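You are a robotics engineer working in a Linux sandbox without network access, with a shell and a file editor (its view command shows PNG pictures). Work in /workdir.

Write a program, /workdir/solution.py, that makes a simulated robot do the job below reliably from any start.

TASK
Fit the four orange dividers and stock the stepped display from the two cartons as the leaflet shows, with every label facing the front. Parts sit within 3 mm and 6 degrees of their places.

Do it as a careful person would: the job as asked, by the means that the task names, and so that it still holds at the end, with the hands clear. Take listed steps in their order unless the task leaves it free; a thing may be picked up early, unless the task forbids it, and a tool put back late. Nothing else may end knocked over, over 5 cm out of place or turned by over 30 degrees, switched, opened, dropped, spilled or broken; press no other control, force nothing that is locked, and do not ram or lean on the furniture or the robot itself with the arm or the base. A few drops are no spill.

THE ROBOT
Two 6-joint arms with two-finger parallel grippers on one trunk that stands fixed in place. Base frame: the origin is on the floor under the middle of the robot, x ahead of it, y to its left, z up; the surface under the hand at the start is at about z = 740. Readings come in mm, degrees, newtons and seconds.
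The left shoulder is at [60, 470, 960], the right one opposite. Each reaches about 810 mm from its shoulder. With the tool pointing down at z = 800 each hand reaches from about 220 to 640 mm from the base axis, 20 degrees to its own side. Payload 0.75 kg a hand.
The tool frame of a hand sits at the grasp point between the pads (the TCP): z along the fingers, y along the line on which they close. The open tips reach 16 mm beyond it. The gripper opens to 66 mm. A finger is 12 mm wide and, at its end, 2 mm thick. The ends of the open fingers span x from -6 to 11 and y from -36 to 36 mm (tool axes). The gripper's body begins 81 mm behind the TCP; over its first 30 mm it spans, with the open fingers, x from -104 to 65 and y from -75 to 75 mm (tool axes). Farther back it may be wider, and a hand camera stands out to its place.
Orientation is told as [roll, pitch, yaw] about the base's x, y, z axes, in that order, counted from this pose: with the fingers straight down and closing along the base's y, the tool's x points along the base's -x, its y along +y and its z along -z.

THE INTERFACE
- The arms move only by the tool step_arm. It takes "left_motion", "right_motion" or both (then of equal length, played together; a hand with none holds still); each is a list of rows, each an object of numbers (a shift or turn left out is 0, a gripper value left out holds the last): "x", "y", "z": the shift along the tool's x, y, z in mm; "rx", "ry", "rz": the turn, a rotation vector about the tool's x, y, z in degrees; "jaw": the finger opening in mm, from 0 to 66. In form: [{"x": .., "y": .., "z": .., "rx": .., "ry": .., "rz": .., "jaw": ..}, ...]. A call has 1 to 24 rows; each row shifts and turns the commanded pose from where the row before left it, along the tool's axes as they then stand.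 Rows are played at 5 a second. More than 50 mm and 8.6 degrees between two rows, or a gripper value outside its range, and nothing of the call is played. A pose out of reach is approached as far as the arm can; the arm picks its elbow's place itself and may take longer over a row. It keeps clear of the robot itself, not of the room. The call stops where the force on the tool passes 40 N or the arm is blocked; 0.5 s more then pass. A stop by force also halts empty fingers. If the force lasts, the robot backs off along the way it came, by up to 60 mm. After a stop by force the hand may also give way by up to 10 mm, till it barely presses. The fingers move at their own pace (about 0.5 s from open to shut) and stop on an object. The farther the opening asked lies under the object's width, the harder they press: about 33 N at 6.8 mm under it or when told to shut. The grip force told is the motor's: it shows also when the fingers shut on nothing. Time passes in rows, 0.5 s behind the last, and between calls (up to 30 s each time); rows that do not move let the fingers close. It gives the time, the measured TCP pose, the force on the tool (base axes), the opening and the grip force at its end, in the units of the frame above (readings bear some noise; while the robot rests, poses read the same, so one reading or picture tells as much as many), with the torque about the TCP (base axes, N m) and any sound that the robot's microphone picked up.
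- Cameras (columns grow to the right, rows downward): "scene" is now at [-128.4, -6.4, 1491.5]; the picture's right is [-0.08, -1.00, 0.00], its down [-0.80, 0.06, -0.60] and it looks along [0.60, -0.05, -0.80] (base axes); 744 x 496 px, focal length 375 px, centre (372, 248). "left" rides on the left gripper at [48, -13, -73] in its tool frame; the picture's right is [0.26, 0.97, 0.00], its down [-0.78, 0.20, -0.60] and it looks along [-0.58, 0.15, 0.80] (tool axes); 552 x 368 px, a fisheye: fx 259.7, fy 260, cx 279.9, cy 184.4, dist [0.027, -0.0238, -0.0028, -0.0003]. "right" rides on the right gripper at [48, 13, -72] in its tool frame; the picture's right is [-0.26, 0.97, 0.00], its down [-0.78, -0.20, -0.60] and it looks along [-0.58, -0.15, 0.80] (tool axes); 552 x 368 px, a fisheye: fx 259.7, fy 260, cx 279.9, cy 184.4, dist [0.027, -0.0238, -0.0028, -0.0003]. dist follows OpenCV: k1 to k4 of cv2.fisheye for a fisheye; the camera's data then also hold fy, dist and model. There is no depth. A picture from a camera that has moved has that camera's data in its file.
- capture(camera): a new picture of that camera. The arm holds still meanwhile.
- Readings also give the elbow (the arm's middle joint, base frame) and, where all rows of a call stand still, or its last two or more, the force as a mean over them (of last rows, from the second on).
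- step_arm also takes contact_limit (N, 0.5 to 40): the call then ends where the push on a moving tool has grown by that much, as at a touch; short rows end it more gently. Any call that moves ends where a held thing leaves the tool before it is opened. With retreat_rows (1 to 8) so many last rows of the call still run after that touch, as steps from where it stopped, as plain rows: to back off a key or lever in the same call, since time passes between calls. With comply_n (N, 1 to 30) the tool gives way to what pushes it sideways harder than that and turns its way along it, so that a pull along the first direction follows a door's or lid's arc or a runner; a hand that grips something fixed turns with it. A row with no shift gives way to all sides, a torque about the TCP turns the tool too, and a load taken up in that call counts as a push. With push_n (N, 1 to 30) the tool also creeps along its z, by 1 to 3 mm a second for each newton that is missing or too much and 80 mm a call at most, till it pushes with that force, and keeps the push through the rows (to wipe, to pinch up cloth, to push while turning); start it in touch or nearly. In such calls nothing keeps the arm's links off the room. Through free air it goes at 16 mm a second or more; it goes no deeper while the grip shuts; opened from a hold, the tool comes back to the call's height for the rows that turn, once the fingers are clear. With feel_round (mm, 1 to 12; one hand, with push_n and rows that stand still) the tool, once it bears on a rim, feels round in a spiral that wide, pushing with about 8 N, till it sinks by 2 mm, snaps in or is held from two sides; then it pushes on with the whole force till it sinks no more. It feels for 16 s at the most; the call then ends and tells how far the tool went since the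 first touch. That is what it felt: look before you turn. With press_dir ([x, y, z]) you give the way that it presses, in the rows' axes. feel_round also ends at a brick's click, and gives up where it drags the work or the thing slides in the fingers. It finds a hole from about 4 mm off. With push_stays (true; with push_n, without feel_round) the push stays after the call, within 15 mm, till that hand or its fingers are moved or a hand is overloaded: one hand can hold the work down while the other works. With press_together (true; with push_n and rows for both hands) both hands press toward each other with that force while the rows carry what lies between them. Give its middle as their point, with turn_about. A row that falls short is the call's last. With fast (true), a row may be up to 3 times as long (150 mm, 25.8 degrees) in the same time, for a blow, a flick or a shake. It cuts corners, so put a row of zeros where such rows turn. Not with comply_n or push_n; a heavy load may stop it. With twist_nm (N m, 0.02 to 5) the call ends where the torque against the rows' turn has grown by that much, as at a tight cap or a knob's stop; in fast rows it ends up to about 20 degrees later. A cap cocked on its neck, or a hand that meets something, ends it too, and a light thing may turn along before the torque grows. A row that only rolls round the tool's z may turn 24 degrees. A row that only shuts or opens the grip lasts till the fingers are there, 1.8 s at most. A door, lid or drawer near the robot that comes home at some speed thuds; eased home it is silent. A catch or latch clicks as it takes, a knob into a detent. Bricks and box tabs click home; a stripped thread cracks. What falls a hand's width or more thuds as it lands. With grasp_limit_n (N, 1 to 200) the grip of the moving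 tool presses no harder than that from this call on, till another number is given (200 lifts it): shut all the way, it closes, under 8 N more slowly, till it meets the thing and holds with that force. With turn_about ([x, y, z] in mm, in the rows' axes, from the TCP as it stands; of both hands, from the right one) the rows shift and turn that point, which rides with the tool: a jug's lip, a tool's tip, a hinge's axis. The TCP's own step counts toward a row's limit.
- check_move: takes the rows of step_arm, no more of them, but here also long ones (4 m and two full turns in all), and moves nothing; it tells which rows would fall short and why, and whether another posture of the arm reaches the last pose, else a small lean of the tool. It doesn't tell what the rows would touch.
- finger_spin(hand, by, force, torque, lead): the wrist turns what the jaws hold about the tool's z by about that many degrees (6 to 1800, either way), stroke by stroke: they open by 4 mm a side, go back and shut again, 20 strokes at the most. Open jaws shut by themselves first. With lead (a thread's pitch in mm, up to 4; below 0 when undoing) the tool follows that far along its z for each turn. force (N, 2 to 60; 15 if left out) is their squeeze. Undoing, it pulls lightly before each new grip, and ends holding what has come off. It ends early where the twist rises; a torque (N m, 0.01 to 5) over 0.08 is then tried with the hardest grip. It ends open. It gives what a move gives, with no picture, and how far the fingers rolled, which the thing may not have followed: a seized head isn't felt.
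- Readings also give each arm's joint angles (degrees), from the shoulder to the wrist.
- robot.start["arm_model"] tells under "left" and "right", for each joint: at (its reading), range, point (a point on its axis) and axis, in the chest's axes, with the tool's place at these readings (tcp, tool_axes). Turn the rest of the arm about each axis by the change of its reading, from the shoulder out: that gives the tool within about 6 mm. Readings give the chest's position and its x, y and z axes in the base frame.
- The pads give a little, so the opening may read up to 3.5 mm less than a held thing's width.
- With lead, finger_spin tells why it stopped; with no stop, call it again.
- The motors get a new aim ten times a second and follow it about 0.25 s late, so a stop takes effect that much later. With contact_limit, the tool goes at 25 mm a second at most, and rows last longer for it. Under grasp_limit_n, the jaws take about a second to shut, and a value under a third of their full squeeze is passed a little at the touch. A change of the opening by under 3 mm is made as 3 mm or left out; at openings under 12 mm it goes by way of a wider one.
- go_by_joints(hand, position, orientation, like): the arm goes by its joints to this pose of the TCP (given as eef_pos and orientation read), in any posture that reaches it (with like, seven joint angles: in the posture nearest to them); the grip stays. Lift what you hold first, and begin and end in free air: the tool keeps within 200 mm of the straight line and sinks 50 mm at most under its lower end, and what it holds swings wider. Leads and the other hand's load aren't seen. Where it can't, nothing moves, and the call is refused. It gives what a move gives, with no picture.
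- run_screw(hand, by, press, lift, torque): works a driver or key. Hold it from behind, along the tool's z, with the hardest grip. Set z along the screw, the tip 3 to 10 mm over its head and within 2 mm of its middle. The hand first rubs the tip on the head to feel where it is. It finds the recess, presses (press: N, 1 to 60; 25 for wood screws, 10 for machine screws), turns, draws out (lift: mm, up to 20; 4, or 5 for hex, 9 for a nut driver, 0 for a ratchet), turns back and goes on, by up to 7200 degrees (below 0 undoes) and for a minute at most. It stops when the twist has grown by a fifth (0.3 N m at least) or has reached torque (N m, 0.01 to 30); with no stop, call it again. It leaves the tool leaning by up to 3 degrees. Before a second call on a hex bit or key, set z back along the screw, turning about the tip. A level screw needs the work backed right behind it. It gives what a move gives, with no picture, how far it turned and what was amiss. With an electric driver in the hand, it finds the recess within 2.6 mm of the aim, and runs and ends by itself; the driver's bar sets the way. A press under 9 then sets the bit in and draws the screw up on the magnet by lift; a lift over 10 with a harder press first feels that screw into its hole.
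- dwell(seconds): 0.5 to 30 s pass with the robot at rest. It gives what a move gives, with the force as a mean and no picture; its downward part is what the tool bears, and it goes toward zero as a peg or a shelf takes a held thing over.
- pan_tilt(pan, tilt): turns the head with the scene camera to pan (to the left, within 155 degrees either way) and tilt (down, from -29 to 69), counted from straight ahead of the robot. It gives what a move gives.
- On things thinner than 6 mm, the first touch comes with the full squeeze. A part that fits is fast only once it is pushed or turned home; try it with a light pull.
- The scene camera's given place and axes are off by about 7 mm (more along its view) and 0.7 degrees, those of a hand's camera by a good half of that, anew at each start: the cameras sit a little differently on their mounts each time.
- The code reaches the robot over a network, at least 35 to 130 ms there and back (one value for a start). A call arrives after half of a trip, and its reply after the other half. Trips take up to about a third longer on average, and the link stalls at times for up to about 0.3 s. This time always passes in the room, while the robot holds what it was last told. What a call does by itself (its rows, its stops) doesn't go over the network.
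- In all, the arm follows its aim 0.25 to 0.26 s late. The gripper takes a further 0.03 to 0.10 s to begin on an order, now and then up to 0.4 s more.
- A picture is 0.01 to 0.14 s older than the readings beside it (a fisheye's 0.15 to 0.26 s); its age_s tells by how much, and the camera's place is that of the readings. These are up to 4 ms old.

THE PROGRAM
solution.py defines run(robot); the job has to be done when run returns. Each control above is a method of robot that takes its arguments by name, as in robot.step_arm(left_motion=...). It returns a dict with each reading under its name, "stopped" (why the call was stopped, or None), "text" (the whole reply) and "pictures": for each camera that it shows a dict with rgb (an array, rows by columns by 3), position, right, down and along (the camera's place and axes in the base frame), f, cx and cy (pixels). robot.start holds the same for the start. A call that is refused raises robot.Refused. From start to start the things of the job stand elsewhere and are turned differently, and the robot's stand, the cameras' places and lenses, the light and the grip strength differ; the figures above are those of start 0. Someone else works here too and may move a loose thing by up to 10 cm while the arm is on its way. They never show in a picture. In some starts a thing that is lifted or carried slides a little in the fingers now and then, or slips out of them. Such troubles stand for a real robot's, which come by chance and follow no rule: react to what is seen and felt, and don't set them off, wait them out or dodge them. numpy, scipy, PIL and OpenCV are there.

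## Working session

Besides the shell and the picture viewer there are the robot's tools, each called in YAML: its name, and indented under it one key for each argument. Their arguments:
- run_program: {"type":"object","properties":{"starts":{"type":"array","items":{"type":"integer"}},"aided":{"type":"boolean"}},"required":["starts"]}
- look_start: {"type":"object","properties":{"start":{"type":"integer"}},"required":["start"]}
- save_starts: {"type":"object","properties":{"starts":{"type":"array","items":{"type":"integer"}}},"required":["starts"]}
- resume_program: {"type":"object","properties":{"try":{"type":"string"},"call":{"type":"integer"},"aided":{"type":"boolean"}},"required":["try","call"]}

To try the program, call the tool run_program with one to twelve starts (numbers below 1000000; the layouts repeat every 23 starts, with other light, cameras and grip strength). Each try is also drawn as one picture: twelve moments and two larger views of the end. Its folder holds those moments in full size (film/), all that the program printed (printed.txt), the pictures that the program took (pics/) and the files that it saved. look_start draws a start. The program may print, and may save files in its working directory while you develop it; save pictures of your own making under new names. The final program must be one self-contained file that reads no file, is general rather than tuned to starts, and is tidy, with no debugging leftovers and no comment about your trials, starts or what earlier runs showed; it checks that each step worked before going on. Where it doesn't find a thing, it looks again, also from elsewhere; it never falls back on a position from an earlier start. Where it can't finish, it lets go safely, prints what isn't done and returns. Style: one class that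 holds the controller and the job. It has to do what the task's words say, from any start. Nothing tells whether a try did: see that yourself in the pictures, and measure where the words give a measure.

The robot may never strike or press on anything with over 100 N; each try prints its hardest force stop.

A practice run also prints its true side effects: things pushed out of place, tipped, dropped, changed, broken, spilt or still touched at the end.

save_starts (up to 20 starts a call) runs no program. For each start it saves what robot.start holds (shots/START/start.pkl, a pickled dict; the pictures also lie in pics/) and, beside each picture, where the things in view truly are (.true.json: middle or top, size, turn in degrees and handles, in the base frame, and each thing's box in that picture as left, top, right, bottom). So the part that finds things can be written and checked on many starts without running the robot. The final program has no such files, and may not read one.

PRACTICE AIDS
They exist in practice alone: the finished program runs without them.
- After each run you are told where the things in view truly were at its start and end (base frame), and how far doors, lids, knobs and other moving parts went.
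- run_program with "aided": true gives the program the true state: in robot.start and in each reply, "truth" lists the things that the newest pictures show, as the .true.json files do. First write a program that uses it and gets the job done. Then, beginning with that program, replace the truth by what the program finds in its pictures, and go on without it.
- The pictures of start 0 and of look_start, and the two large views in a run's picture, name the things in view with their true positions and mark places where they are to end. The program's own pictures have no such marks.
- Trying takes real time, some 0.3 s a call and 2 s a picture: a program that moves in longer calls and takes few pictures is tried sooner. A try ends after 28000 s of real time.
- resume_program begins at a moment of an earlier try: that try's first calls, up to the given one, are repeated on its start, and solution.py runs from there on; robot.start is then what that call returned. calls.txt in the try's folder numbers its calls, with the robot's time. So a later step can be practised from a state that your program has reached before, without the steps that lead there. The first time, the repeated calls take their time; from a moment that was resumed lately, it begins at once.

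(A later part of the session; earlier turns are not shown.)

```bash
cd /workdir/w; sed -n 250,322p p8_job.py; cat p4_fit.py
```

```text
        def within(slack):
            miss = self.miss(hand, over)
            self.trace('hop', miss.round(1), difference(self.tool(hand), tool)[3:].round(1))  # DEV
            return norm(miss[:2]) < tolerance + slack and abs(miss[2]) < 1.1 + tolerance / 8 + slack

        for hop in range(30):
            self.glide(hand, shifted(tool, Z * 7), tool, stride=4.6)
            if within(0.06 * hop) or hop % 4 == 3:
                self.send(hand, [], rest=1)
                self.watch_load(hand)
                if within(0.06 * hop + 0.4):
                    return
                tool = self.holding(hand, grasp, over)
        raise Trouble(f'the {thing.shape.name} cannot be set down')

    def put(self, hand, grasp, target, tolerance=6):
        self.hover(hand, grasp, target, tolerance)
        self.release(hand, grasp, target)

    def lift(self, hand):
        """Lifts the held thing as far as there is room; where the shoulder is too weak for it, draws it nearer."""
        arm, here = self.arms[hand], self.tool(hand)
        rest = arm.held.origin[2, 3] + LIFT - (here @ arm.held.in_hand)[2, 3]
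        if rest < 10:
            return
        stages = [raised(hand, here, rest * share) for share in (1 / 3, 2 / 3, 1)]
        room = [min(self.clearance(hand, joints_for(hand, stage), arm.jaw, self.obstacles(arm.held), arm.held), 4)
                for stage in stages]
        lifted, inward = stages[np.argmax(room + np.arange(3))], unit(shoulder(hand) - here[:3, 3]) * [1, 1, 0]
        for nearer in (0, 15, 30, 45):
            self.glide(hand, shifted(lifted, nearer * inward), rest=0)
            self.trace('lift', nearer, round(lifted[2, 3] - self.tool(hand)[2, 3]))  # DEV
            if lifted[2, 3] - self.tool(hand)[2, 3] < 22:
                return
        raise Trouble(f'the {arm.held.shape.name} does not come up')

    def bring(self, hand, tool, height):
        """Lifts the held thing, carries it to so high over a pose of the tool, and looks at it."""
        self.lift(hand)
        self.visit(hand, pulled_in(hand, shifted(tool, Z * height)))
        self.watch_load(hand)

    def insert(self, hand, grasp, target):
        """Takes a divider to its slot and lets go of it once it is seen to have sunk in, and not beside it."""
        thing = self.arms[hand].held
        if lean(target) > 3 and norm(difference(self.tool(hand) @ thing.in_hand, target)) < 10:
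            return self.shove(hand, grasp, target)
        self.bring(hand, target @ grasp.tool, LIFT + 20)
        for aside in (0, 0, 1.5, -1.5, 0, 2.5, -2.5):
            if self.swung(thing) < 14:
                self.glide(hand, shifted(self.holding(hand, grasp, target), Z * (SLOT_DEPTH + 14)), rest=3)
                self.watch_load(hand)
            if self.swung(thing) >= 14:
                self.tip_back(hand, grasp, self.swung(thing))
                self.bring(hand, target @ grasp.tool, LIFT + 20)
            elif self.sink(hand, grasp, target @ pose(aside * Y)):
                self.watch_load(hand)
                if abs(self.miss(hand, target) @ target[:3, 1]) < 5:
                    return self.shove(hand, grasp, self.settled(thing))
        raise Trouble('the divider does not go into its slot')

    def swung(self, thing):
        """By how many degrees a held divider has swung nose down in the fingers."""
        return difference(inverse(thing.grasp.tool), thing.in_hand)[4]

    def sink(self, hand, grasp, target):
        """Lowers a divider a few times and works it to and fro; tells whether it went down as deep as a slot."""
        tool, offset = self.holding(hand, grasp, target), np.zeros(3)
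        self.glide(hand, shifted(tool, Z * (SLOT_DEPTH + 6)), stride=4, free=False)
        for hop in range(4):
            rises = SLOT_DEPTH + np.array([7, 2, -7][hop == 0:])
            self.glide(hand, *(shifted(tool, offset + Z * rise) for rise in rises), stride=4.6, free=False)


# ------------------------------------------------------------------ fitting poses to pictures


def firmness(*spreads):
    """The information matrix of a nudge whose six numbers have these standard deviations."""
    return np.diag(1 / np.square(spreads))


def edge_evidence(view, thing, marks, reach):
    """Normal equations for a nudge of the thing that brings its edges onto those in the picture.

    With them come the length of the edges that agree already, and that of all.
    """
    points = carry(thing.pose, (thing.shape.edge + thing.shape.trim)[marks.index])
    offsets, found = find_edges(view, project(view, points), marks, reach)
    rates = np.einsum('nk,nkj->nj', marks.normals, pixel_rates(view, points, thing.pose[:3, 3]))
    scale = max(0.45, reach / 4)
    weights = found / (1 + (offsets / scale) ** 2) ** 2 * marks.length / 25 / scale ** 2
    agreement = found / (1 + (offsets / max(scale, marks.shaded)) ** 2) ** 2
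    matrix, vector = rates.T @ (rates * weights[:, None]), rates.T @ (weights * offsets)
    return matrix, vector, agreement @ marks.length, marks.length.sum()


def likeness(ink, seen, weight):
    """The correlation of a label with what is seen of it, and the ratio of their strengths."""
    ink_power, seen_power = (weight * ink ** 2).sum() + 1e-6, (weight * seen ** 2).sum() + 1e-6
    return (weight * ink * seen).sum() / np.sqrt(ink_power * seen_power), np.sqrt(seen_power / ink_power), ink_power


def label_score(view, frame, form, depth, blur=1.3):
    """How surely the labels show at this pose: correlation, less for a scrap of a label."""
    best = 0
    for label in form.labels:
        _, pixels, weight = label_in_view(view, frame, label, depth)
        if weight.sum() > 150:
            ink, seen = np.moveaxis(band(np.dstack([label.ink, lookup(view.grey, pixels)]), weight, blur), -1, 0)
            correlation, _, power = likeness(ink, seen, weight)
            best = max(best, correlation * power / (power + 1))
    return best


def label_evidence(view, thing, depth, reach):
    """Normal equations for a nudge of the thing that brings its labels onto those in the picture."""
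    matrix, vector, blur = np.zeros((6, 6)), np.zeros(6), max(0.8, reach / 4)
    for label in thing.shape.labels:
        points, pixels, weight = label_in_view(view, thing.pose, label, depth)
        if weight.sum() < 150:
            continue
        slope = np.dstack([lookup(view.grey, pixels + step) - lookup(view.grey, pixels - step)
                           for step in np.eye(2) / 2])
        rates = pixel_rates(view, points.reshape(-1, 3), thing.pose[:3, 3]).reshape(*slope.shape, 6)
        layers = np.dstack([label.ink, lookup(view.grey, pixels), np.einsum('hwk,hwkj->hwj', slope, rates)])
        layers, weight = band(layers, weight, blur).reshape(-1, 8), weight.ravel()
        correlation, gain, _ = likeness(layers[:, 0], layers[:, 1], weight)
        if correlation > 0.35:
            misses, rates = gain * layers[:, 0] - layers[:, 1], layers[:, 2:]
            noise = np.average(misses ** 2, weights=weight)
            weight = weight / (1 + misses ** 2 / (9 * noise)) / (noise * 250 * blur ** 2)
            matrix += rates.T @ (rates * weight[:, None])
            vector += rates.T @ (weight * misses)
    return matrix, vector


def as_camera_nudge(view, thing):
    """The nudge of the thing that looks the same as a nudge of the camera: 6x6."""
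    out = -np.eye(6)
    out[:3, 3:] = np.radians(np.cross(np.eye(3), view.pose[:3, 3] - thing.pose[:3, 3])).T
    return out


def around(thing, view, scenery):
    """All that may hide the thing in the view."""
    return [other for other in scenery + view.blockers if other is not thing]


def fit(views, shown, loose, scenery, reaches, labels=True):
    """Moves the cameras and the loose things until the shown things match the pictures.

    Each of them is tied to its .guess by its .firm. The shown things get a .match from 0 to 1.
    """
    movers = views + loose
    pairs = [Record(view=view, thing=thing) for thing in shown for view in views]
    for pair in pairs:
        pair.others = around(pair.thing, pair.view, scenery)
        pair.depth = depth_map(pair.view, pair.others) if labels and pair.thing.shape.labels else None
    for turn, reach in enumerate(reaches):
        matrix, vector = np.zeros((6 * len(movers),) * 2), np.zeros(6 * len(movers))
        for thing in shown:
            thing.agreed = thing.seen = 0
        for pair in pairs:
            view, thing = pair.view, pair.thing
            if turn == 0 or reach != reaches[turn - 1] or thing.shape.shaded:
                pair.marks = outline(view, thing, pair.others)
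            if not len(pair.marks.index):
                continue
            normal, right, agreed, seen = edge_evidence(view, thing, pair.marks, reach)
            thing.agreed, thing.seen = thing.agreed + agreed, thing.seen + seen
            if pair.depth is not None:
                more = label_evidence(view, thing, pair.depth, reach)
                normal, right = normal + more[0], right + more[1]
            link = np.hstack([as_camera_nudge(view, thing) * (mover is view) + np.eye(6) * (mover is thing)
                              for mover in movers])
            matrix += link.T @ normal @ link
            vector += link.T @ right
        spans = [slice(6 * place, 6 * place + 6) for place in range(len(movers))]
        for mover, span in zip(movers, spans):
            mover.evidence = matrix[span, span].copy()
            matrix[span, span] += mover.firm
            vector[span] += mover.firm @ difference(mover.pose, mover.guess)
        doubt = np.linalg.inv(matrix)
        for mover, span in zip(movers, spans):
            mover.pose, mover.doubt = nudged(mover.pose, doubt[span] @ vector), doubt[span, span]
    for thing in shown:
        thing.match = thing.agreed / (thing.seen + 20)


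def steady(view):
    """A copy of the view whose camera a fit leaves where it is."""
    return Record(**{**vars(view), 'guess': view.pose, 'firm': 1e6 * np.eye(6)})


def turned(frame, angle):
    return frame @ pose(turn=Z * angle)


def peaks(scores, places, apart, count):
    """The indices of the best scores whose places lie apart."""
    scores, chosen = scores.copy(), []
    while len(chosen) < count and np.isfinite(scores.max()):
        chosen.append(scores.argmax())
        scores[norm(places - places[chosen[-1]]) < apart] = -np.inf
    return chosen


def locate(view, thing, scenery, span, rise, any_heading):
    """The best fit of a standing thing within span of its place and about rise of its height, as a new record."""
    form, others = thing.shape, around(thing, view, scenery)
    depth, camera = depth_map(view, others) if form.labels else None, steady(view)
    scenery = [other for other in scenery if other is not thing]
    shifts = spread(*[np.linspace(-span, span, 2 * round(span / 1.8) + 1)] * 2, (-rise, 0, rise))
    oval, tilts = form in (TALC, GLUE), (3, 1.5) if form is DIVIDER else (3, 3) if form.upright else (0.2, 0.2)
    options, scores = [], []
    for turn in (0,) if not any_heading else (0, 180) if form is BOX else range(0, 180, 20) if oval else (0,):
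        trial = Record(shape=form, pose=turned(thing.pose, turn))
        options += [shifted(trial.pose, shift) for shift in shifts]
        scores += list(edge_scores(view, trial, others, np.array(options[-len(shifts):]), 2.5))
    places = np.c_[np.array(options)[:, :2, 3], 6 * np.array(options)[:, :2, 0]]
    starts = [options[index] for index in peaks(np.array(scores), places, 4, 5)]
    trials = []
    for start in starts[:1] + [thing.pose] + starts[1:]:
        trial = Record(shape=form, pose=start, guess=pose(thing.pose[:3, 3], start[:3, :3]),
                       firm=firmness(span / 3, span / 3, rise, *tilts, 8))
        fit([camera], [trial], [trial], scenery, (5, 4, 3, 3), labels=False)
        if form.labels and form is not BOX:
            turns = np.arange(-12, 13, 3)
            turns = turns if not any_heading else np.r_[turns, turns + 180] if oval else range(0, 360, 4)
            score, turn = max((label_score(view, turned(trial.pose, turn), form, depth, 1.8), turn) for turn in turns)
            if score > 0.4:
                trial.pose, trial.guess = turned(trial.pose, turn), turned(trial.guess, turn)
        fit([camera], [trial], [trial], scenery, (4, 3, 3, 2, 2))
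        trial.label = label_score(view, trial.pose, form, depth)
        trials.append(trial)
        if trial.match > 0.65 and trial.label > 0.7:
            break
    return max(trials, key=lambda trial: trial.match + trial.label)


def fit_held(view, form, start, grip, scenery, spreads, reaches):
    """The fit of a held thing whose shift and turn about the grip have these spreads: ahead, across the fingers, up."""
    across = view.tool[:3, 1]
    ahead = unit(np.cross(across, start[:3, 2]))
    about_grip = np.eye(6)
    about_grip[:3, 3:] = np.radians(np.cross(np.eye(3), grip - start[:3, 3])).T
    link = np.kron(np.eye(2), [ahead, across, np.cross(ahead, across)]) @ about_grip
    trial = Record(shape=form, pose=start, guess=start, firm=link.T @ firmness(*spreads) @ link)
    fit([steady(view)], [trial], [trial], scenery, reaches)
    return trial


def portrait(view, thing, scenery):
    """A copy of the thing's shape with the very outline and looks that it has in this picture."""
    form, eye, others = Record(**vars(thing.shape)), view.pose[:3, 3], around(thing, view, scenery)
    marks = outline(view, thing, others)
    if len(marks.index):
        points = carry(thing.pose, form.edge[marks.index])
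        offsets, found = find_edges(view, project(view, points), marks, 5)
        rates = np.einsum('nk,nkj->nj', marks.normals, pixel_rates(view, points, eye)[..., :3]) @ thing.pose[:3, :3]
        near = found * np.exp(-norm(form.edge[:, None] - form.edge[marks.index]) ** 2 / 30)
        form.trim = near @ (rates * (offsets / norm(rates) ** 2)[:, None]) / (near.sum(1, keepdims=True) + 0.05)
    height, width = view.free.shape
    pixels = spread(np.arange(0, height, 2.0), np.arange(0, width, 2.0))[:, ::-1]
    rays = rays_of(view, pixels)
    depth, which = cast(eye, rays, [thing] + others)[:2]
    inside = cv2.erode(np.uint8((which == 0) & is_free(view, pixels)).reshape(height // 2, -1), np.ones((7, 7)))
    left, top, wide, high = cv2.boundingRect(inside)
    if inside.sum() > 900:
        layers = np.c_[carry(inverse(thing.pose), eye + rays * np.minimum(depth, 400)[:, None]),
                       -rays @ thing.pose[:3, :3] * inside.reshape(-1, 1), lookup(view.grey, pixels)]
        layers = layers.reshape(*inside.shape, 7)[top:top + high, left:left + wide]
        form.labels = [Record(points=layers[..., :3], normals=layers[..., 3:6], ink=layers[..., 6])]
    return form


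def locate_held(view, thing, scenery):
    """The best fit of a held thing's portrait, as a new record.

    Unless it sits as it did, it is also sought lower down, and swung as far as its weight could take it.
    """
    form, grip, across = thing.portrait, carry(view.tool, thing.grasp.contact), view.tool[:3, 1]
    others = scenery + view.blockers
    depth = depth_map(view, others)

    def settled(start, spreads, reaches):
        trial = fit_held(view, form, start, grip, scenery, spreads, reaches)
        trial.label = label_score(view, trial.pose, form, depth)
        trial.score = trial.match + trial.label
        return trial

    thin = thing.shape is DIVIDER
    play = (0.5, 0.4, 0.7, 1, 0.5, 1) if thin else (1.5, 0.5, 1.5, 1.5, 2.5, 1.2)
    trials = [settled(thing.pose, play, (5, 4, 3, 2, 2))]
    if thing.shape is BOX:
        squaring = np.degrees(np.cross(thing.pose[:3, 0], across)) * np.sign(thing.pose[:3, 0] @ across)
        for share in (0.3, 0.8):
            squared = nudged(thing.pose, np.r_[0, 0, 0, share * squaring], grip)
            trials.append(settled(squared, (1.5, 2, 2, 4, 2.5, 2), (7, 5, 4, 3, 2, 2)))
    if max(trial.label for trial in trials) < 0.8:
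        shifts = spread(range(-6, 7, 3), range(-18, 4, 3)) @ [unit(np.cross(across, Z)), Z]
        options, scores, lever = [], [], grip - carry(thing.pose, form.middle) + 3 * Z
        hanging = np.degrees(np.arctan2(np.cross(lever, Z) @ across, lever[2]))
        for swing in np.arange(min(hanging, 0) // 4 - 5, max(hanging, 0) // 4 + 6) * 4:
            swung = Record(shape=form, pose=nudged(thing.pose, np.r_[0, 0, 0, swing * across], grip))
            options += [shifted(swung.pose, shift) for shift in shifts]
            scores += list(edge_scores(view, swung, others, np.array(options[-len(shifts):]), 4))
        options = np.array(options)
        ends = carry_each(options, np.array([30 * X, -30 * X])).reshape(-1, 6)
        for index in peaks(np.array(scores), ends, 8, 4):
            trials.append(settled(options[index], (2, 0.5, 2, 1, 3, 1), (9, 9, 6, 6, 4, 3, 2, 2)))
    trials[0].score += 0.15 if thin else 0.05
    return max(trials, key=lambda trial: trial.score)


def likely_displays(view, options):
    """Of many poses of the display, three apart whose teal strips lie best on teal in the picture."""
    red, green, blue = np.moveaxis(cv2.GaussianBlur(view.image, (0, 0), 0.7) + 6, -1, 0)
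    teal = np.clip((np.log(np.minimum(green, 1.1 * blue) / red) - 0.1) / 0.3, 0, 1) * view.free
    teal = cv2.GaussianBlur(teal, (0, 0), 1 if view.dist is None else 3)
    ys = np.r_[np.linspace(-205, 205, 24), -235, -222, 222, 235]
    points = np.array([(x, y, z) for x, z in ((0, 6), (0, 18), (88.6, 52), (176.9, 84), (176.9, 112)) for y in ys])
    pixels = project(view, carry_each(options, points))
    scores = lookup(teal, pixels) @ np.where(np.abs(points[:, 1]) < 214, 1, -1)
    return options[peaks(scores, pixels.reshape(len(options), -1) / np.sqrt(len(points)), 8, 3)]
```

```bash
cd /workdir/w; cat dev.py; ls ../runs/031_start469/pics | head -50; cat ../runs/031_start469/printed.txt | head -40
```

```text
import sys, pickle, glob, json, os, time
exec(compile(''.join(open(_f).read() for _f in sorted(glob.glob(os.path.dirname(os.path.abspath(__file__))+'/p[1-8]_*.py'))),'/workdir/solution.py','exec'))
np.set_printoptions(suppress=True, precision=2, linewidth=170)
def loadpic(f):
    f=f[:-4] if f.endswith('.png') else f
    d=json.load(open(f+'.json')); d['rgb']=cv2.imread(f+'.png')[:,:,::-1].copy(); return d
def save(n,im): cv2.imwrite(n,np.ascontiguousarray(im[...,::-1]))
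def show(view,things,others=None,sc=2,g=.7,flip=True,roi=None):
    im=np.clip(view.image/np.percentile(view.image[...,1],97)*.9,0,1)**g*255
    im=cv2.resize(im.astype(np.uint8),None,fx=sc,fy=sc,interpolation=cv2.INTER_CUBIC)
    for t in things:
        m=outline(view,t,[o for o in (things if others is None else others) if o is not t]); px=project(view,carry(t.pose,t.shape.edge[m.index]))
        if not len(px): continue
        off,ok=find_edges(view,px,m,2)
        for u,k in zip(px,ok): cv2.circle(im,tuple((((u+.5)*sc-.5)*16).round().astype(int).tolist()),12,(0,255,0) if k else (255,0,0),-1,cv2.LINE_AA,4)
    if roi is not None: im=im[int(roi[1]*sc):int(roi[3]*sc),int(roi[0]*sc):int(roi[2]*sc)]
    return np.ascontiguousarray(im[::-1,::-1]) if flip and view.dist is not None else im
def grid(ims,cols):
    H=max(i.shape[0] for i in ims); W=max(i.shape[1] for i in ims)
    ims=[cv2.copyMakeBorder(i,0,H-i.shape[0],0,W-i.shape[1],0) for i in ims]
    while len(ims)%cols: ims.append(np.zeros_like(ims[0]))
    return np.vstack([np.hstack(ims[i:i+cols]) for i in range(0,len(ims),cols)])
def edge_ids(form):
    """for each edge sample: the two corner indices (global) and the share between them"""
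    out=np.zeros((len(form.edge),3)); base=0
    for k,(c,_) in enumerate(form.parts):
        for i in np.flatnonzero(form.owner==k):
            d=c-form.edge[i]; u=unit(form.along[i]); t=d@u; on=norm(d-t[:,None]*u)<1e-4
            a=np.flatnonzero(on&(t<0)); b=np.flatnonzero(on&(t>0)); a=a[t[a].argmax()]; b=b[t[b].argmin()]
            out[i]=base+a,base+b,-t[a]/(t[b]-t[a])
        base+=len(c)
    return out[:,0].astype(int),out[:,1].astype(int),out[:,2]
def param_rates(make,p,form):
    """d(edge sample)/d(param): (n,3,k)"""
    a,b,t=edge_ids(form); C=form.corners; out=[]
    for k in range(len(p)):
        q=np.array(p,float); q[k]+=.01; D=(np.vstack([x[0] for x in make(q)])-C)/.01; out.append(D[a]*(1-t[:,None])+D[b]*t[:,None])
    return np.stack(out,-1)
def ori2R(o): return Rotation.from_euler('xyz', o, degrees=True).as_matrix() @ np.diag([-1.,1,-1])
def read_pose(rep,h): return pose(rep[h+'_eef_pos'],ori2R(rep[h+'_orientation']))
def truth_pose(t): return pose((*t['centre'][:2],t['foot_top_z'][0]),(0,0,t['yaw']+90))
def T_(shape,p,**k): return Record(shape=shape,pose=p,guess=p,**k)
class Fake:
    Refused=KeyError
    def __init__(s,start): s.start=start
def restore(run):
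    L=pickle.load(open(glob.glob(f'../runs/{run}*/log.pkl')[0],'rb')); s=Stocker(Fake(L['log'][0][2]))
    for f in glob.glob(f'../runs/{run}*/recal.pkl'): L.update(pickle.load(open(f,'rb')))
    s.errors,s.sightings,s.display_guess=L['errors'],L['sightings'],L['guess']; s.display.pose=L['display']
    def snap(n):
        s.note([r for k,_,r in L['log'][:n] if k!='capture'][-1]); s.robot.capture=lambda camera:L['log'][n][2]
        c=L['log'][n][1]['camera']
        return make_view(L['log'][n][2]['pictures'][c]) if c=='scene' else s.snap(c)
    L['caps']=[n for n,(k,a,_) in enumerate(L['log']) if k=='capture']
    return s,L,snap

def wire(im,view,T,parts,sc,col=(255,0,0)):
    for c in parts:
        f=shape([(c,BLACK)],1.5); px=project(view,carry(T,f.edge))
        for u in px: cv2.circle(im,tuple((((u+.5)*sc-.5)*16).round().astype(int).tolist()),8,col,-1,cv2.LINE_AA,4)
    return im

def names(): return {'shelf divider': DIVIDER, 'divider rest': REST, 'shallow carton': CARTON, 'baby talc bottle': TALC, 'body spray can': CAN, 'blue gel bottle': GEL,
         'mint toothpaste box': BOX, 'cotton swab tub': TUB, 'school glue bottle': GLUE}
def things_of(tr): return [T_(names()[t['name']],truth_pose(t),name=t['name']) for t in tr if t['name'] in names()]
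def upright(view,centre,size,px=420,g=.8):
    """pinhole crop looking at centre, z up"""
    eye=view.pose[:3,3]; f=unit(centre-eye); r=unit(np.cross(f,Z)); d=np.cross(f,r); a=np.linspace(-size/2,size/2,px)
    P=centre+a[None,:,None]*r+a[:,None,None]*d; im=lookup(view.image,project(view,P),cv2.INTER_CUBIC)
    return (np.clip(im/np.percentile(view.image[...,1],97)*.9,0,1)**g*255).astype(np.uint8)
def with_cartons(th):
    th=[t for t in th if t.name!='shallow carton']
    for n,rel in(('blue gel bottle',pose((0,-45,4),(0,0,70))),('baby talc bottle',pose((80,45,4),(0,0,35)))):
        t=[t for t in th if t.name==n][0]; th.append(T_(CARTON,t.pose@inverse(rel),name='shallow carton',home=False))
    return th
_src=open(os.path.dirname(os.path.abspath(__file__))+'/rec.py').read()
exec(_src[:_src.index('class Rec:')])
def runlog(run):
    L=pickle.load(open(glob.glob(f'/workdir/runs/{run}*/log.pkl')[0],'rb'))
    return L
def picture(L,n):
    k,a,rep=L['log'][n-L.get('base',0)]; p=dict(rep['pictures'][a['camera']])
    if p['rgb'].ndim<3: p['rgb']=cv2.imdecode(p['rgb'],1)
    return a['camera'],p
def revive(L,state,n=None):
    s=Stocker.__new__(Stocker); vars(s).update(loads_(state)); s.robot=Record(Refused=KeyError,capture=lambda camera:{'pictures':{camera:picture(L,n)[1]}}); s.trace=lambda *a:None
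    return s
def aims_of(L):
    """per step_arm call: hand, commanded joints per row, read joints after"""
    log=L['log']; out=[]
    if L.get('base'): st=loads_(L['states'][min(L['states'])]); aim={h:st['arms'][h].aim for h in SIDES}
    else: aim={h:read_pose(log[0][2],h) for h in SIDES}
    for n,(k,a,rep) in enumerate(log):
        if k=='go_by_joints': aim[a['hand']]=pose(a['position'],ori2R(a['orientation']))
        if k!='step_arm': continue
        for h in SIDES:
            if h+'_motion' in a:
                P=[]
                for r in a[h+'_motion']: aim[h]=aim[h]@pose([r.get(c,0) for c in 'xyz'],[r.get(c,0) for c in('rx','ry','rz')]); P.append(aim[h])
                out.append(Record(n=n+L.get('base',0),hand=h,cmd=joints_for(h,np.array(P)),q=np.array(rep[h+'_joint angles'])[[0,1,3,4,5,6]],read=joints_for(h,read_pose(rep,h)),jaw=rep[h+'_grip_width'],stopped=rep['stopped'],force=np.array(rep[h+'_wrist_force']),time=rep['time'],text=rep['text']))
                if rep['stopped']: aim[h]=read_pose(rep,h)
    return out
1002_right.json
1002_right.png
1006_right.json
1006_right.png
1010_right.json
1010_right.png
1015_right.json
1015_right.png
1020_left.json
1020_left.png
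1024_left.json
1024_left.png
1028_left.json
1028_left.png
1037_scene.json
1037_scene.png
1039_left.json
1039_left.png
1041_left.json
1041_left.png
1043_left.json
1043_left.png
1046_right.json
1046_right.png
1048_right.json
1048_right.png
1050_right.json
1050_right.png
1054_left.json
1054_left.png
1058_left.json
1058_left.png
1062_left.json
1062_left.png
1068_left.json
1068_left.png
1075_left.json
1075_left.png
1081_left.json
1081_left.png
1083_left.json
1083_left.png
1087_left.json
1087_left.png
1093_left.json
1093_left.png
1097_left.json
1097_left.png
1099_left.json
1099_left.png
Looking again: the can lay against the base.
Looking again: the can is not where it was.
Looking again: the can is not where it was.
time: 1944.7
left_eef_pos: [780.6, 426.2, 963.4]
left_orientation: [2.7, -54.7, -18.4]
left_wrist_force: [4.1, -0.7, 1.3]
left_wrist_torque: [0.07, 0.12, -0.06]
left_grip_width: 0.0
left_finger_force: 14.2
left_joint angles: [0.1, 48.9, 0.0, 47.4, 23.4, 32.1, -30.9]
left_elbow: [325.1, 469.0, 1111.9]
right_eef_pos: [314.8, -595.6, 1058.1]
right_orientation: [-2.1, 2.6, -0.6]
right_wrist_force: [2.
Looking again: the left arm stopped: stopped in row 1 (left hand): the held thing left the tool; the commanded pose is now the measured one.
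time: 2114.4
left_eef_pos: [320.3, 589.5, 1052.7]
left_orientation: [1.5, 0.4, -0.6]
left_wrist_force: [1.8, 0.6, 1.8]
left_wrist_torque: [-0.08, 0.15, 0.02]
left_grip_width: 66.1
left_finger_force: 0.0
left_joint angles: [-23.6, -13.9, 0.0, 106.4, -1.5, 87.2, -24.1]
left_elbow: [46.9, 464.1, 1266.0]
right_eef_pos: [643.8, -163.1, 883.7]
right_orientation: [-2.0, -43.3, 22.7]
right_wrist_force: [3
Looking again: the right arm stopped: stopped in row 6 (right hand): the held thing left the tool; the commanded pose is now the measured one.
time: 2518.3
left_eef_pos: [776.6, 332.4, 954.3]
left_orientation: [3.7, -67.1, -36.9]
left_wrist_force: [2.3, -0.6, 0.4]
left_wrist_torque: [0.06, -0.03, 0.07]
left_grip_width: 0.0
left_finger_force: 15.3
left_joint angles: [3.8, 51.4, 0.0, 52.0, 66.8, 29.2, -77.6]
left_elbow: [331.0, 452.1, 1101.1]
right_eef_pos: [308.0, -590.1, 1048.5]
right_orientation: [-1.9, 2.8, -0.7]
```

```bash
cd /workdir/w; cat p2_models.py p2_tail.py; cat p4_survey.py
```

```text
# ------------------------------------------------------------------ what the things look like

TABLE = 740.0
LENS_RADIUS, GAMMA = 272, 2.4
WHITE, WALL, WOOD, BLACK = (1, 1, 1), (0.82, 0.82, 0.78), (0.75, 0.62, 0.47), (0.17, 0.17, 0.17)
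TEAL, YELLOW, SLATE = (0.22, 0.47, 0.52), (0.98, 0.92, 0.5), (0.42, 0.46, 0.5)
ORANGE, CARD, PALE = (0.85, 0.3, 0.15), (0.62, 0.46, 0.3), (0.93, 0.91, 0.9)
SAGE, BLUE, MINT, PLUM = (0.5, 0.63, 0.38), (0.4, 0.7, 0.95), (0.85, 0.92, 0.6), (0.45, 0.3, 0.48)

# Display frame: the middle of its front bottom edge, x into its depth, y to the left.
# Each tier is given by the x of its middle and the z of its floor.
FRONT, BACK = (48.8, 11), (136.8, 45)
SLOTS, SLOT_DEPTH = (31.6, -126.9), 13.3
BACK_LIP = (97.4, 58.4)
REST_PITCH = 50


def display_shape():
    inner = (-213.6, 213.6)
    parts = [(block(xs, inner, (0, top)), WHITE) for xs, top in (
        ((0, 9.4), 24.5), ((9.4, 88), FRONT[1]), ((88, BACK_LIP[0]), BACK_LIP[1]),
        ((BACK_LIP[0], 175.8), BACK[1]), ((175.8, 185.4), 118.6))]
    for ys in ((213.6, 223.2), (-223.2, -213.6)):
        parts += [(block((0, 88), ys, (0, 38.7)), WHITE), (block((88, 185.4), ys, (0, 72.8)), WHITE)]
    for x, low, high, inset in ((0, -0.8, 24.5, 2.6), (88, 45.2, 58.4, 0.9), (175.8, 77.9, 118.6, 0)):
        parts.append((block((x - 0.05, x), inner, (low, high)), TEAL))
        for y in (123.9, -47, -171.1) if inset else ():
            parts.append((block((x - 0.1, x - 0.05), (y - 19.2, y + 19.2), (low + inset, high - inset)), YELLOW))
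    for y in SLOTS:
        for (x, floor), top in ((FRONT, 24.1), (BACK, 58.3)):
            parts.append((block((x - 38.75, x + 38.75), (y - 6.5, y + 6.5), (floor, top)), SLATE))
            parts.append((block((x - 35.9, x + 35.9), (y - 3.9, y + 3.9), (top, top + 0.03)), BLACK))
    return shape(parts, 4)


def finger_shape(side):
    tip = np.array([(6.1, 0, 17.2), (-3.9, 0, 17.3), (5.6, 2, 18.2), (-6, 2, 17), (13, 7, -35), (16.2, 24.2, -33.6),
                    (-29.4, 7.1, -54), (-30, 26, -53), (1.6, 7.1, -53.2)])
    root = np.array([(x, y, z) for y in (8.1, 26.3) for x, z in (
        (12, -33), (20.6, -39.5), (24.5, -44.5), (25, -49.8), (16, -60), (12.5, -79.4), (-30, -80), (-33.8, -56.6))])
    return shape([(tip * [1, side, 1], BLACK), (root * [1, side, 1], BLACK)], 2)


def rest_shape():
    return shape([(block((-40, 40), (-95, 95), (0, 4)), CARD)]
                 + [(block((-38, 38), (y - 6, y + 6), (4, 24)), CARD) for y in REST_PITCH * np.arange(-1.5, 2)], 4)


def carton_shape():
    xs, ys = (-135, 135), (-100, 100)
    return shape([(block(xs, ys, (0, 4)), CARD)]
                 + [(block(wall, ys, (0, 35)), CARD) for wall in ((-135, -131), (131, 135))]
                 + [(block(xs, wall, (0, 35)), CARD) for wall in ((-100, -96), (96, 100))], 5, True)


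DISPLAY, REST, CARTON = display_shape(), rest_shape(), carton_shape()
DIVIDER = shape([(block((-34, 34), (-2, 2), (0, 48)), ORANGE)], 2, True)
# The part of the rest that is round the foot of a divider.
COLLAR = shape([(block((-44, 44), (-11, 11), (0, 26)), CARD)], 100)
# The table, the leaflet's shelf, the leaflet, and the shelf's shadow.
FURNITURE = shape([(block((-320, 450), (-690, 690), (-30, 0)), WOOD),
                   (block((248, 450), (-302, 302), (121, 140)), WHITE),
                   (block((270, 420), (-230, 230), (140, 500)), WHITE),
                   (block((190, 450), (-340, 340), (-1, 0.1)), CARD)], 100)
# The room that the robot keeps for its own base.
BASE = Record(shape=shape([(block((-300, 188), (-700, 700), (700, 836)), BLACK)], 200), pose=pose())
TALC = shape([(drum((3, 20, 34, 3.1), (6, 23.9, 35, 3.1), (124.2, 23.9, 35, 3.1), (140.2, 16.2, 23.4, 2.7)), PALE),
              (drum((140.2, 20, 20), (146.3, 20, 20)), SAGE),
              (drum((146.3, 22.1, 22.1), (166.6, 22.1, 22.1)), SAGE)], 2.5, True)
CAN = shape([(drum((2, 23.7, 23.7), (76, 23.7, 23.7)), BLACK),
             (drum((76, 24.4, 24.4), (127.7, 24.4, 24.4)), BLACK)], 2.5, True)
GEL = shape([(drum((3, 25, 25), (91.9, 25.8, 25.8), (115.5, 11.9, 11.9)), BLUE),
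             (drum((115.5, 12, 12), (119.3, 12, 12)), PALE),
             (drum((119.3, 14.9, 14.9), (136.1, 14.9, 14.9)), PALE)], 2.5, True)
TUB = shape([(drum((3, 25.6, 25.6), (6, 27.7, 27.7), (54.5, 27.7, 27.7), (68.2, 22.1, 22.1)), PALE),
             (drum((68.2, 23, 23), (73.9, 23, 23)), PALE),
             (drum((73.9, 25.5, 25.5), (85.5, 25.5, 25.5)), PALE)], 2.5, True)
GLUE = shape([(drum((2.5, 13.8, 18), (7, 16.1, 21.4), (63.4, 16.1, 21.4), (75.2, 8.9, 8.9)), PALE),
              (drum((75.2, 9.7, 9.7), (91.1, 9.7, 9.7)), PALE),
              (drum((91.1, 7.9, 7.9), (96.5, 6.5, 6.5), (108.9, 2.3, 2.3)), PALE)], 2.5, True)
BOX = shape([(block(xs, (-72.8, 72.8), zs), colour) for xs, zs, colour in (
    ((-19.9, 19.9), (0, 4.3), PLUM), ((-19.9, 19.9), (4.3, 34), MINT), ((-19.9, -15.4), (34, 34.03), PLUM))], 2.5, True)
FINGERS = {side: finger_shape(side) for side in (1, -1)}
# Where the cameras ride in the tool frames, near enough to choose viewpoints.
MOUNTS = {'left': pose((48, -13, -71.7), (-31.2, -24.02, 72.44)),
          'right': pose((48, 13, -71.7), (-25.76, -33.46, 100.77))}


def wrapper(size, angles, heights):
    """The points of a label that is wrapped round an oval, about one to the millimetre."""
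    count = round(np.radians(angles[1] - angles[0]) * (size[0] + size[1]) / 2)
    line = ring(np.linspace(*angles, count), *size)
    return np.array([np.c_[line, np.full(count, z)] for z in range(heights[1], heights[0], -1)])


def panel(corner, down, rows):
    """The points of a flat label as wide as the toothpaste box."""
    return corner - Y * np.arange(142)[:, None] + down * np.arange(rows)[:, None, None]


LABEL_POINTS = ((TALC, wrapper((23.9, 35, 3.1), (-58, 58), (6, 120))),
                (CAN, wrapper((24.4, 24.4), (-75, 55), (7, 83)) * [0.975, 0.975, 1]),
                (GEL, wrapper((25.9, 25.9), (-95, 95), (6, 76))),
                (TUB, wrapper((27.7, 27.7), (-85, 150), (8, 56))),
                (GLUE, wrapper((16.2, 21.6), (-80, 80), (6, 52))),
                (BOX, panel((18.5, 70.5, 34), -X, 38)),
                (BOX, panel((-19.9, 70.5, 32.5), -Z, 30)))


def attach_labels():
    """Gives each of the goods its labels; the can bears the same one on its back."""
    sheet = cv2.imdecode(np.frombuffer(base64.b64decode(LABEL_SHEET), np.uint8), cv2.IMREAD_GRAYSCALE)
    for form, points in LABEL_POINTS:
        rows, columns = points.shape[:2]
        normals = unit(np.cross(np.gradient(points, axis=0), np.gradient(points, axis=1)))
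        for mirror in (1, (-1, -1, 1)) if form is CAN else (1,):
            form.labels.append(Record(points=points * mirror, normals=normals * mirror,
                                      ink=sheet[:rows, :columns] / 255))
        sheet = sheet[rows:]


attach_labels()


# ------------------------------------------------------------------ finding things by their colours

# For each colour the logs of red over green, blue over green and green, less the table's; then their spreads.
TINTS = {WOOD: (0, 0, 0, 0.03, 0.04, 0.16), CARD: (0.07, -0.07, -0.45, 0.04, 0.05, 0.2),
         PALE: (-0.12, 0.18, 0.2, 0.04, 0.05, 0.22), WHITE: (-0.12, 0.18, 0.15, 0.04, 0.05, 0.3),
         BLACK: (-0.09, 0.2, -1.35, 0.1, 0.16, 0.3), SAGE: (-0.25, -0.08, 0, 0.04, 0.05, 0.2),
         BLUE: (-0.52, 0.4, -0.05, 0.15, 0.07, 0.3), MINT: (-0.15, -0.02, 0.1, 0.04, 0.06, 0.3),
         ORANGE: (0.6, -0.27, -0.7, 0.12, 0.12, 0.3), PLUM: (-0.05, 0.15, -0.5, 0.1, 0.15, 0.4)}


def patches(form, count=1200):
    """Points spread evenly over a shape's surface, each with its normal (as long as its area) and its tint."""
    hulls = [ConvexHull(corners) for corners, _ in form.parts]
    triangles = np.vstack([hull.points[hull.simplices] for hull in hulls])
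    normals = np.vstack([hull.equations[:, :3] for hull in hulls])
    tints = np.repeat([list(TINTS).index(colour) for _, colour in form.parts], [hull.nsimplex for hull in hulls])
    sides = triangles[:, 1:] - triangles[:, :1]
    areas = np.cumsum(norm(np.cross(sides[:, 0], sides[:, 1])) / 2)
    draws = np.arange(count)[:, None] * [0.8191725, 0.6710436, 0.5497005] % 1
    face = np.searchsorted(areas, draws[:, 0] * areas[-1])
    shares = np.where(draws[:, 1:].sum(1, keepdims=True) > 1, 1 - draws[:, 1:], draws[:, 1:])
    points = triangles[face, 0] + np.einsum('ns,nsk->nk', shares, sides[face])
    bare = gaps(points + normals[face] / 2, [Record(shape=form, pose=pose())]) > 0
    return Record(points=points[bare], normals=normals[face[bare]] * areas[-1] / count, tints=tints[face[bare]])


def make_canvas(view, scenery):
    """A view, and how well the things painted into it so far explain each of its pixels."""
    rays = rays_of(view, spread(*map(np.arange, view.free.shape))[:, ::-1]).astype(np.float32)
    canvas = Record(view=view, eye=view.pose[:3, 3], rays=rays, layers={})
    depth, _, _, colour = cast(canvas.eye, rays, scenery + view.blockers)
    red, green, blue = np.log(cv2.GaussianBlur(view.image, (0, 0), 0.6) + 10).reshape(-1, 3).T
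    looks, on_table = np.c_[red - green, blue - green, green], (colour == WOOD).all(1)
    looks -= np.median(looks[on_table & (view.free.ravel() > 0)], 0)
    canvas.agreement = np.array([np.float16(1 / (1 + (norm((looks - tint[:3]) / tint[3:]) ** 2 / 6) ** 2))
                                 for tint in TINTS.values()])
    canvas.ground = np.float32([np.where(view.free.ravel(), depth, 0), explained(canvas, colour, np.arange(len(rays)))])
    repaint(canvas)
    return canvas


def explained(canvas, colours, pixels):
    out = np.full(len(pixels), 0.8)
    for colour, agreement in zip(TINTS, canvas.agreement):
        alike = (colours == colour).all(1)
        out[alike] = agreement[pixels[alike]]
    return out


def repaint(canvas, add=None, remove=None):
    """Paints a canvas anew, with one thing more or one less."""
    canvas.layers.pop(remove, None)
    if add:
        middle = carry(add.pose, add.shape.middle) - canvas.eye
        pixels = np.flatnonzero(canvas.rays @ middle > np.sqrt(max(middle @ middle - add.shape.radius ** 2, 0)))
        depth, _, _, colour = cast(canvas.eye, canvas.rays[pixels], [add])
        canvas.layers[add] = pixels, depth, explained(canvas, colour, pixels)
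    canvas.depth, canvas.current = canvas.ground.copy()
    for pixels, depth, quality in canvas.layers.values():
        front = depth < canvas.depth[pixels]
        canvas.depth[pixels[front]], canvas.current[pixels[front]] = depth[front], quality[front]


def canvas_gains(canvas, surface, options, count):
    """By how many square millimetres a thing at each of the poses would explain the picture better."""
    points, normals, tints = surface.points[:count], surface.normals[:count], surface.tints[:count]
    if len(options) * len(points) > 5 * BATCH:
        return np.concatenate([canvas_gains(canvas, surface, half, count) for half in np.array_split(options, 2)])
    eyes = np.einsum('mi,mij->mj', canvas.eye - options[:, :3, 3], options[:, :3, :3])
    distance = norm(eyes[:, None] - points)
    areas = np.maximum(eyes @ normals.T - (points * normals).sum(1), 0) / distance
    pixels = project(canvas.view, carry_each(options, points))
    height, width = canvas.view.free.shape
    index = np.clip(pixels.round().astype(int), 0, (width - 1, height - 1)) @ (1, width)
    gain = (canvas.agreement[tints, index] - canvas.current[index]) * (distance < canvas.depth[index] + 3)
    return (gain * areas).sum(1) * len(surface.points) / len(points)


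def ground(spots, floors):
    """The height of what is under each x and y."""
    sky, table = np.array([500, 0, 1e5]), floors[0].pose[2, 3]
    rays = unit(np.c_[spots, np.full(len(spots), table)] - sky)
    return np.maximum(sky[2] + rays[:, 2] * cast(sky, rays, floors)[0], table)


def stood(form, places, floors):
    """Poses of a thing at each x, y and heading on what is there; a divider is in a slot, a lying bottle may slope."""
    out, table = np.tile(np.eye(4), (len(places), 1, 1)), floors[0].pose[2, 3]
    heights, slopes = ground(places[:, :2], floors), np.zeros(len(places))
    if form.upright:
        lengths, tilts = np.arange(form.low[0] + 5, form.high[0] - 4, 7), np.array([0, 6, -6, 13, -13, 20, -20])
        spots = places[:, None, :2] - ring(places[:, 2], 1, 1)[:, None] * lengths[:, None]
        under = ground(spots.reshape(-1, 2), floors).reshape(len(places), 1, -1)
        rests = (under + np.outer(np.tan(np.radians(tilts)), lengths)).max(2)
        heights, slopes = rests.min(1), tilts[rests.argmin(1)]
    out[:, :3, :3] = Rotation.from_euler('ZY', np.c_[places[:, 2], slopes], degrees=True).as_matrix()
    out[:, :3, 3] = np.c_[places[:, :2], np.maximum(heights - SLOT_DEPTH, table + 7) if form is DIVIDER else heights]
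    if form in (CARTON, REST):
        out[:, 2, 3] = table
    return out


def best_stand(canvases, form, scenery, near=None):
    """The thing that explains the pictures best by its colours and its edges, anywhere on the table or near a pose."""
    surface, round_one, pitch = patches(form), form in ROUND, max(6, form.radius / 10)
    floors = [other for other in scenery if other.shape in (DISPLAY, CARTON) or getattr(other, 'home', False)]

    def gains(options):
        return sum(canvas_gains(canvas, surface, options, 900000 // len(options)) for canvas in canvases)

    if near is None:
        places = spread(np.arange(190, 860, pitch), floors[0].pose[1, 3] + np.arange(-660, 660, pitch),
                        [0, 90] if form.upright else [0])
        places = places[np.argsort(-gains(stood(form, places, floors)))[:300]]
        turns = [0] if round_one else range(-180, 180, 15) if form.upright else range(-90, 90, 15)
        places = (places[:, None] + spread([0], [0], turns)).reshape(-1, 3)
        starts = places[peaks(gains(stood(form, places, floors)), places * [1, 1, pitch / 12], 3 * pitch, 5)]
    else:
        starts = [(*near[:2, 3], heading(near) + turn) for turn in (range(0, 180, 45) if form in (TALC, GLUE) else [0])]
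    trials = []
    for place in starts:
        for step in (8, 5, 3, 1.5):
            places = place + step * spread((0, -1, 1), (0, -1, 1), [0] if round_one else (0, -1, 1))
            place = places[gains(stood(form, places, floors)).argmax()]
        start = stood(form, place[None], floors)[0]
        slack, reaches = (8, (8, 8, 6, 4, 3, 2)) if form is CARTON else (3, (3, 2))
        firm = firmness(slack, slack, *[3 if form.upright else 0.01] * 3, 0.01 if round_one else 5)
        trial = Record(shape=form, pose=start, guess=start, firm=firm)
        fit([steady(canvas.view) for canvas in canvases], [trial], [trial], scenery, reaches, labels=False)
        trial.gain, trial.known, trial.home = gains(trial.pose[None])[0], False, False
        trial.score = trial.gain * (0.5 + trial.match * form.shaded)
        trials.append(trial)
    return max(trials, key=lambda trial: trial.score)


def find_things(views, forms, scenery, expected):
    """One thing for each of the forms: sought twice in the first view, then fitted to all of them.

    Till its own turn comes, each is taken to be where it is expected. A thing that explains little is sought anew
    in all the views, a bottle also lying on its side.
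    """
    canvases, found = [make_canvas(view, scenery) for view in views], list(expected)
    for canvas in canvases:
        for thing in filter(None, found):
            repaint(canvas, add=thing)
    for used, anywhere in ((canvases[:1], True), (canvases[:1], True), (canvases, False)):
        for index, form in enumerate(forms):
            old, found[index] = found[index], None
            others = scenery + [*filter(None, found)]
            for canvas in canvases:
                repaint(canvas, remove=old)
            best = best_stand(used, form, others, None if anywhere else old.pose)
            if len(used) > 1 and best.gain < 0.06 * form.radius ** 2 * len(used):
                best = best_stand(used, form, others)
            if len(used) > 1 and best.match < 0.4 and form in FALLEN:
                lying = best_stand(used, FALLEN[form], others)
                best = lying if lying.score > 1.35 * best.score else best
            found[index] = best
            for canvas in canvases:
                repaint(canvas, add=best)
    return found
```

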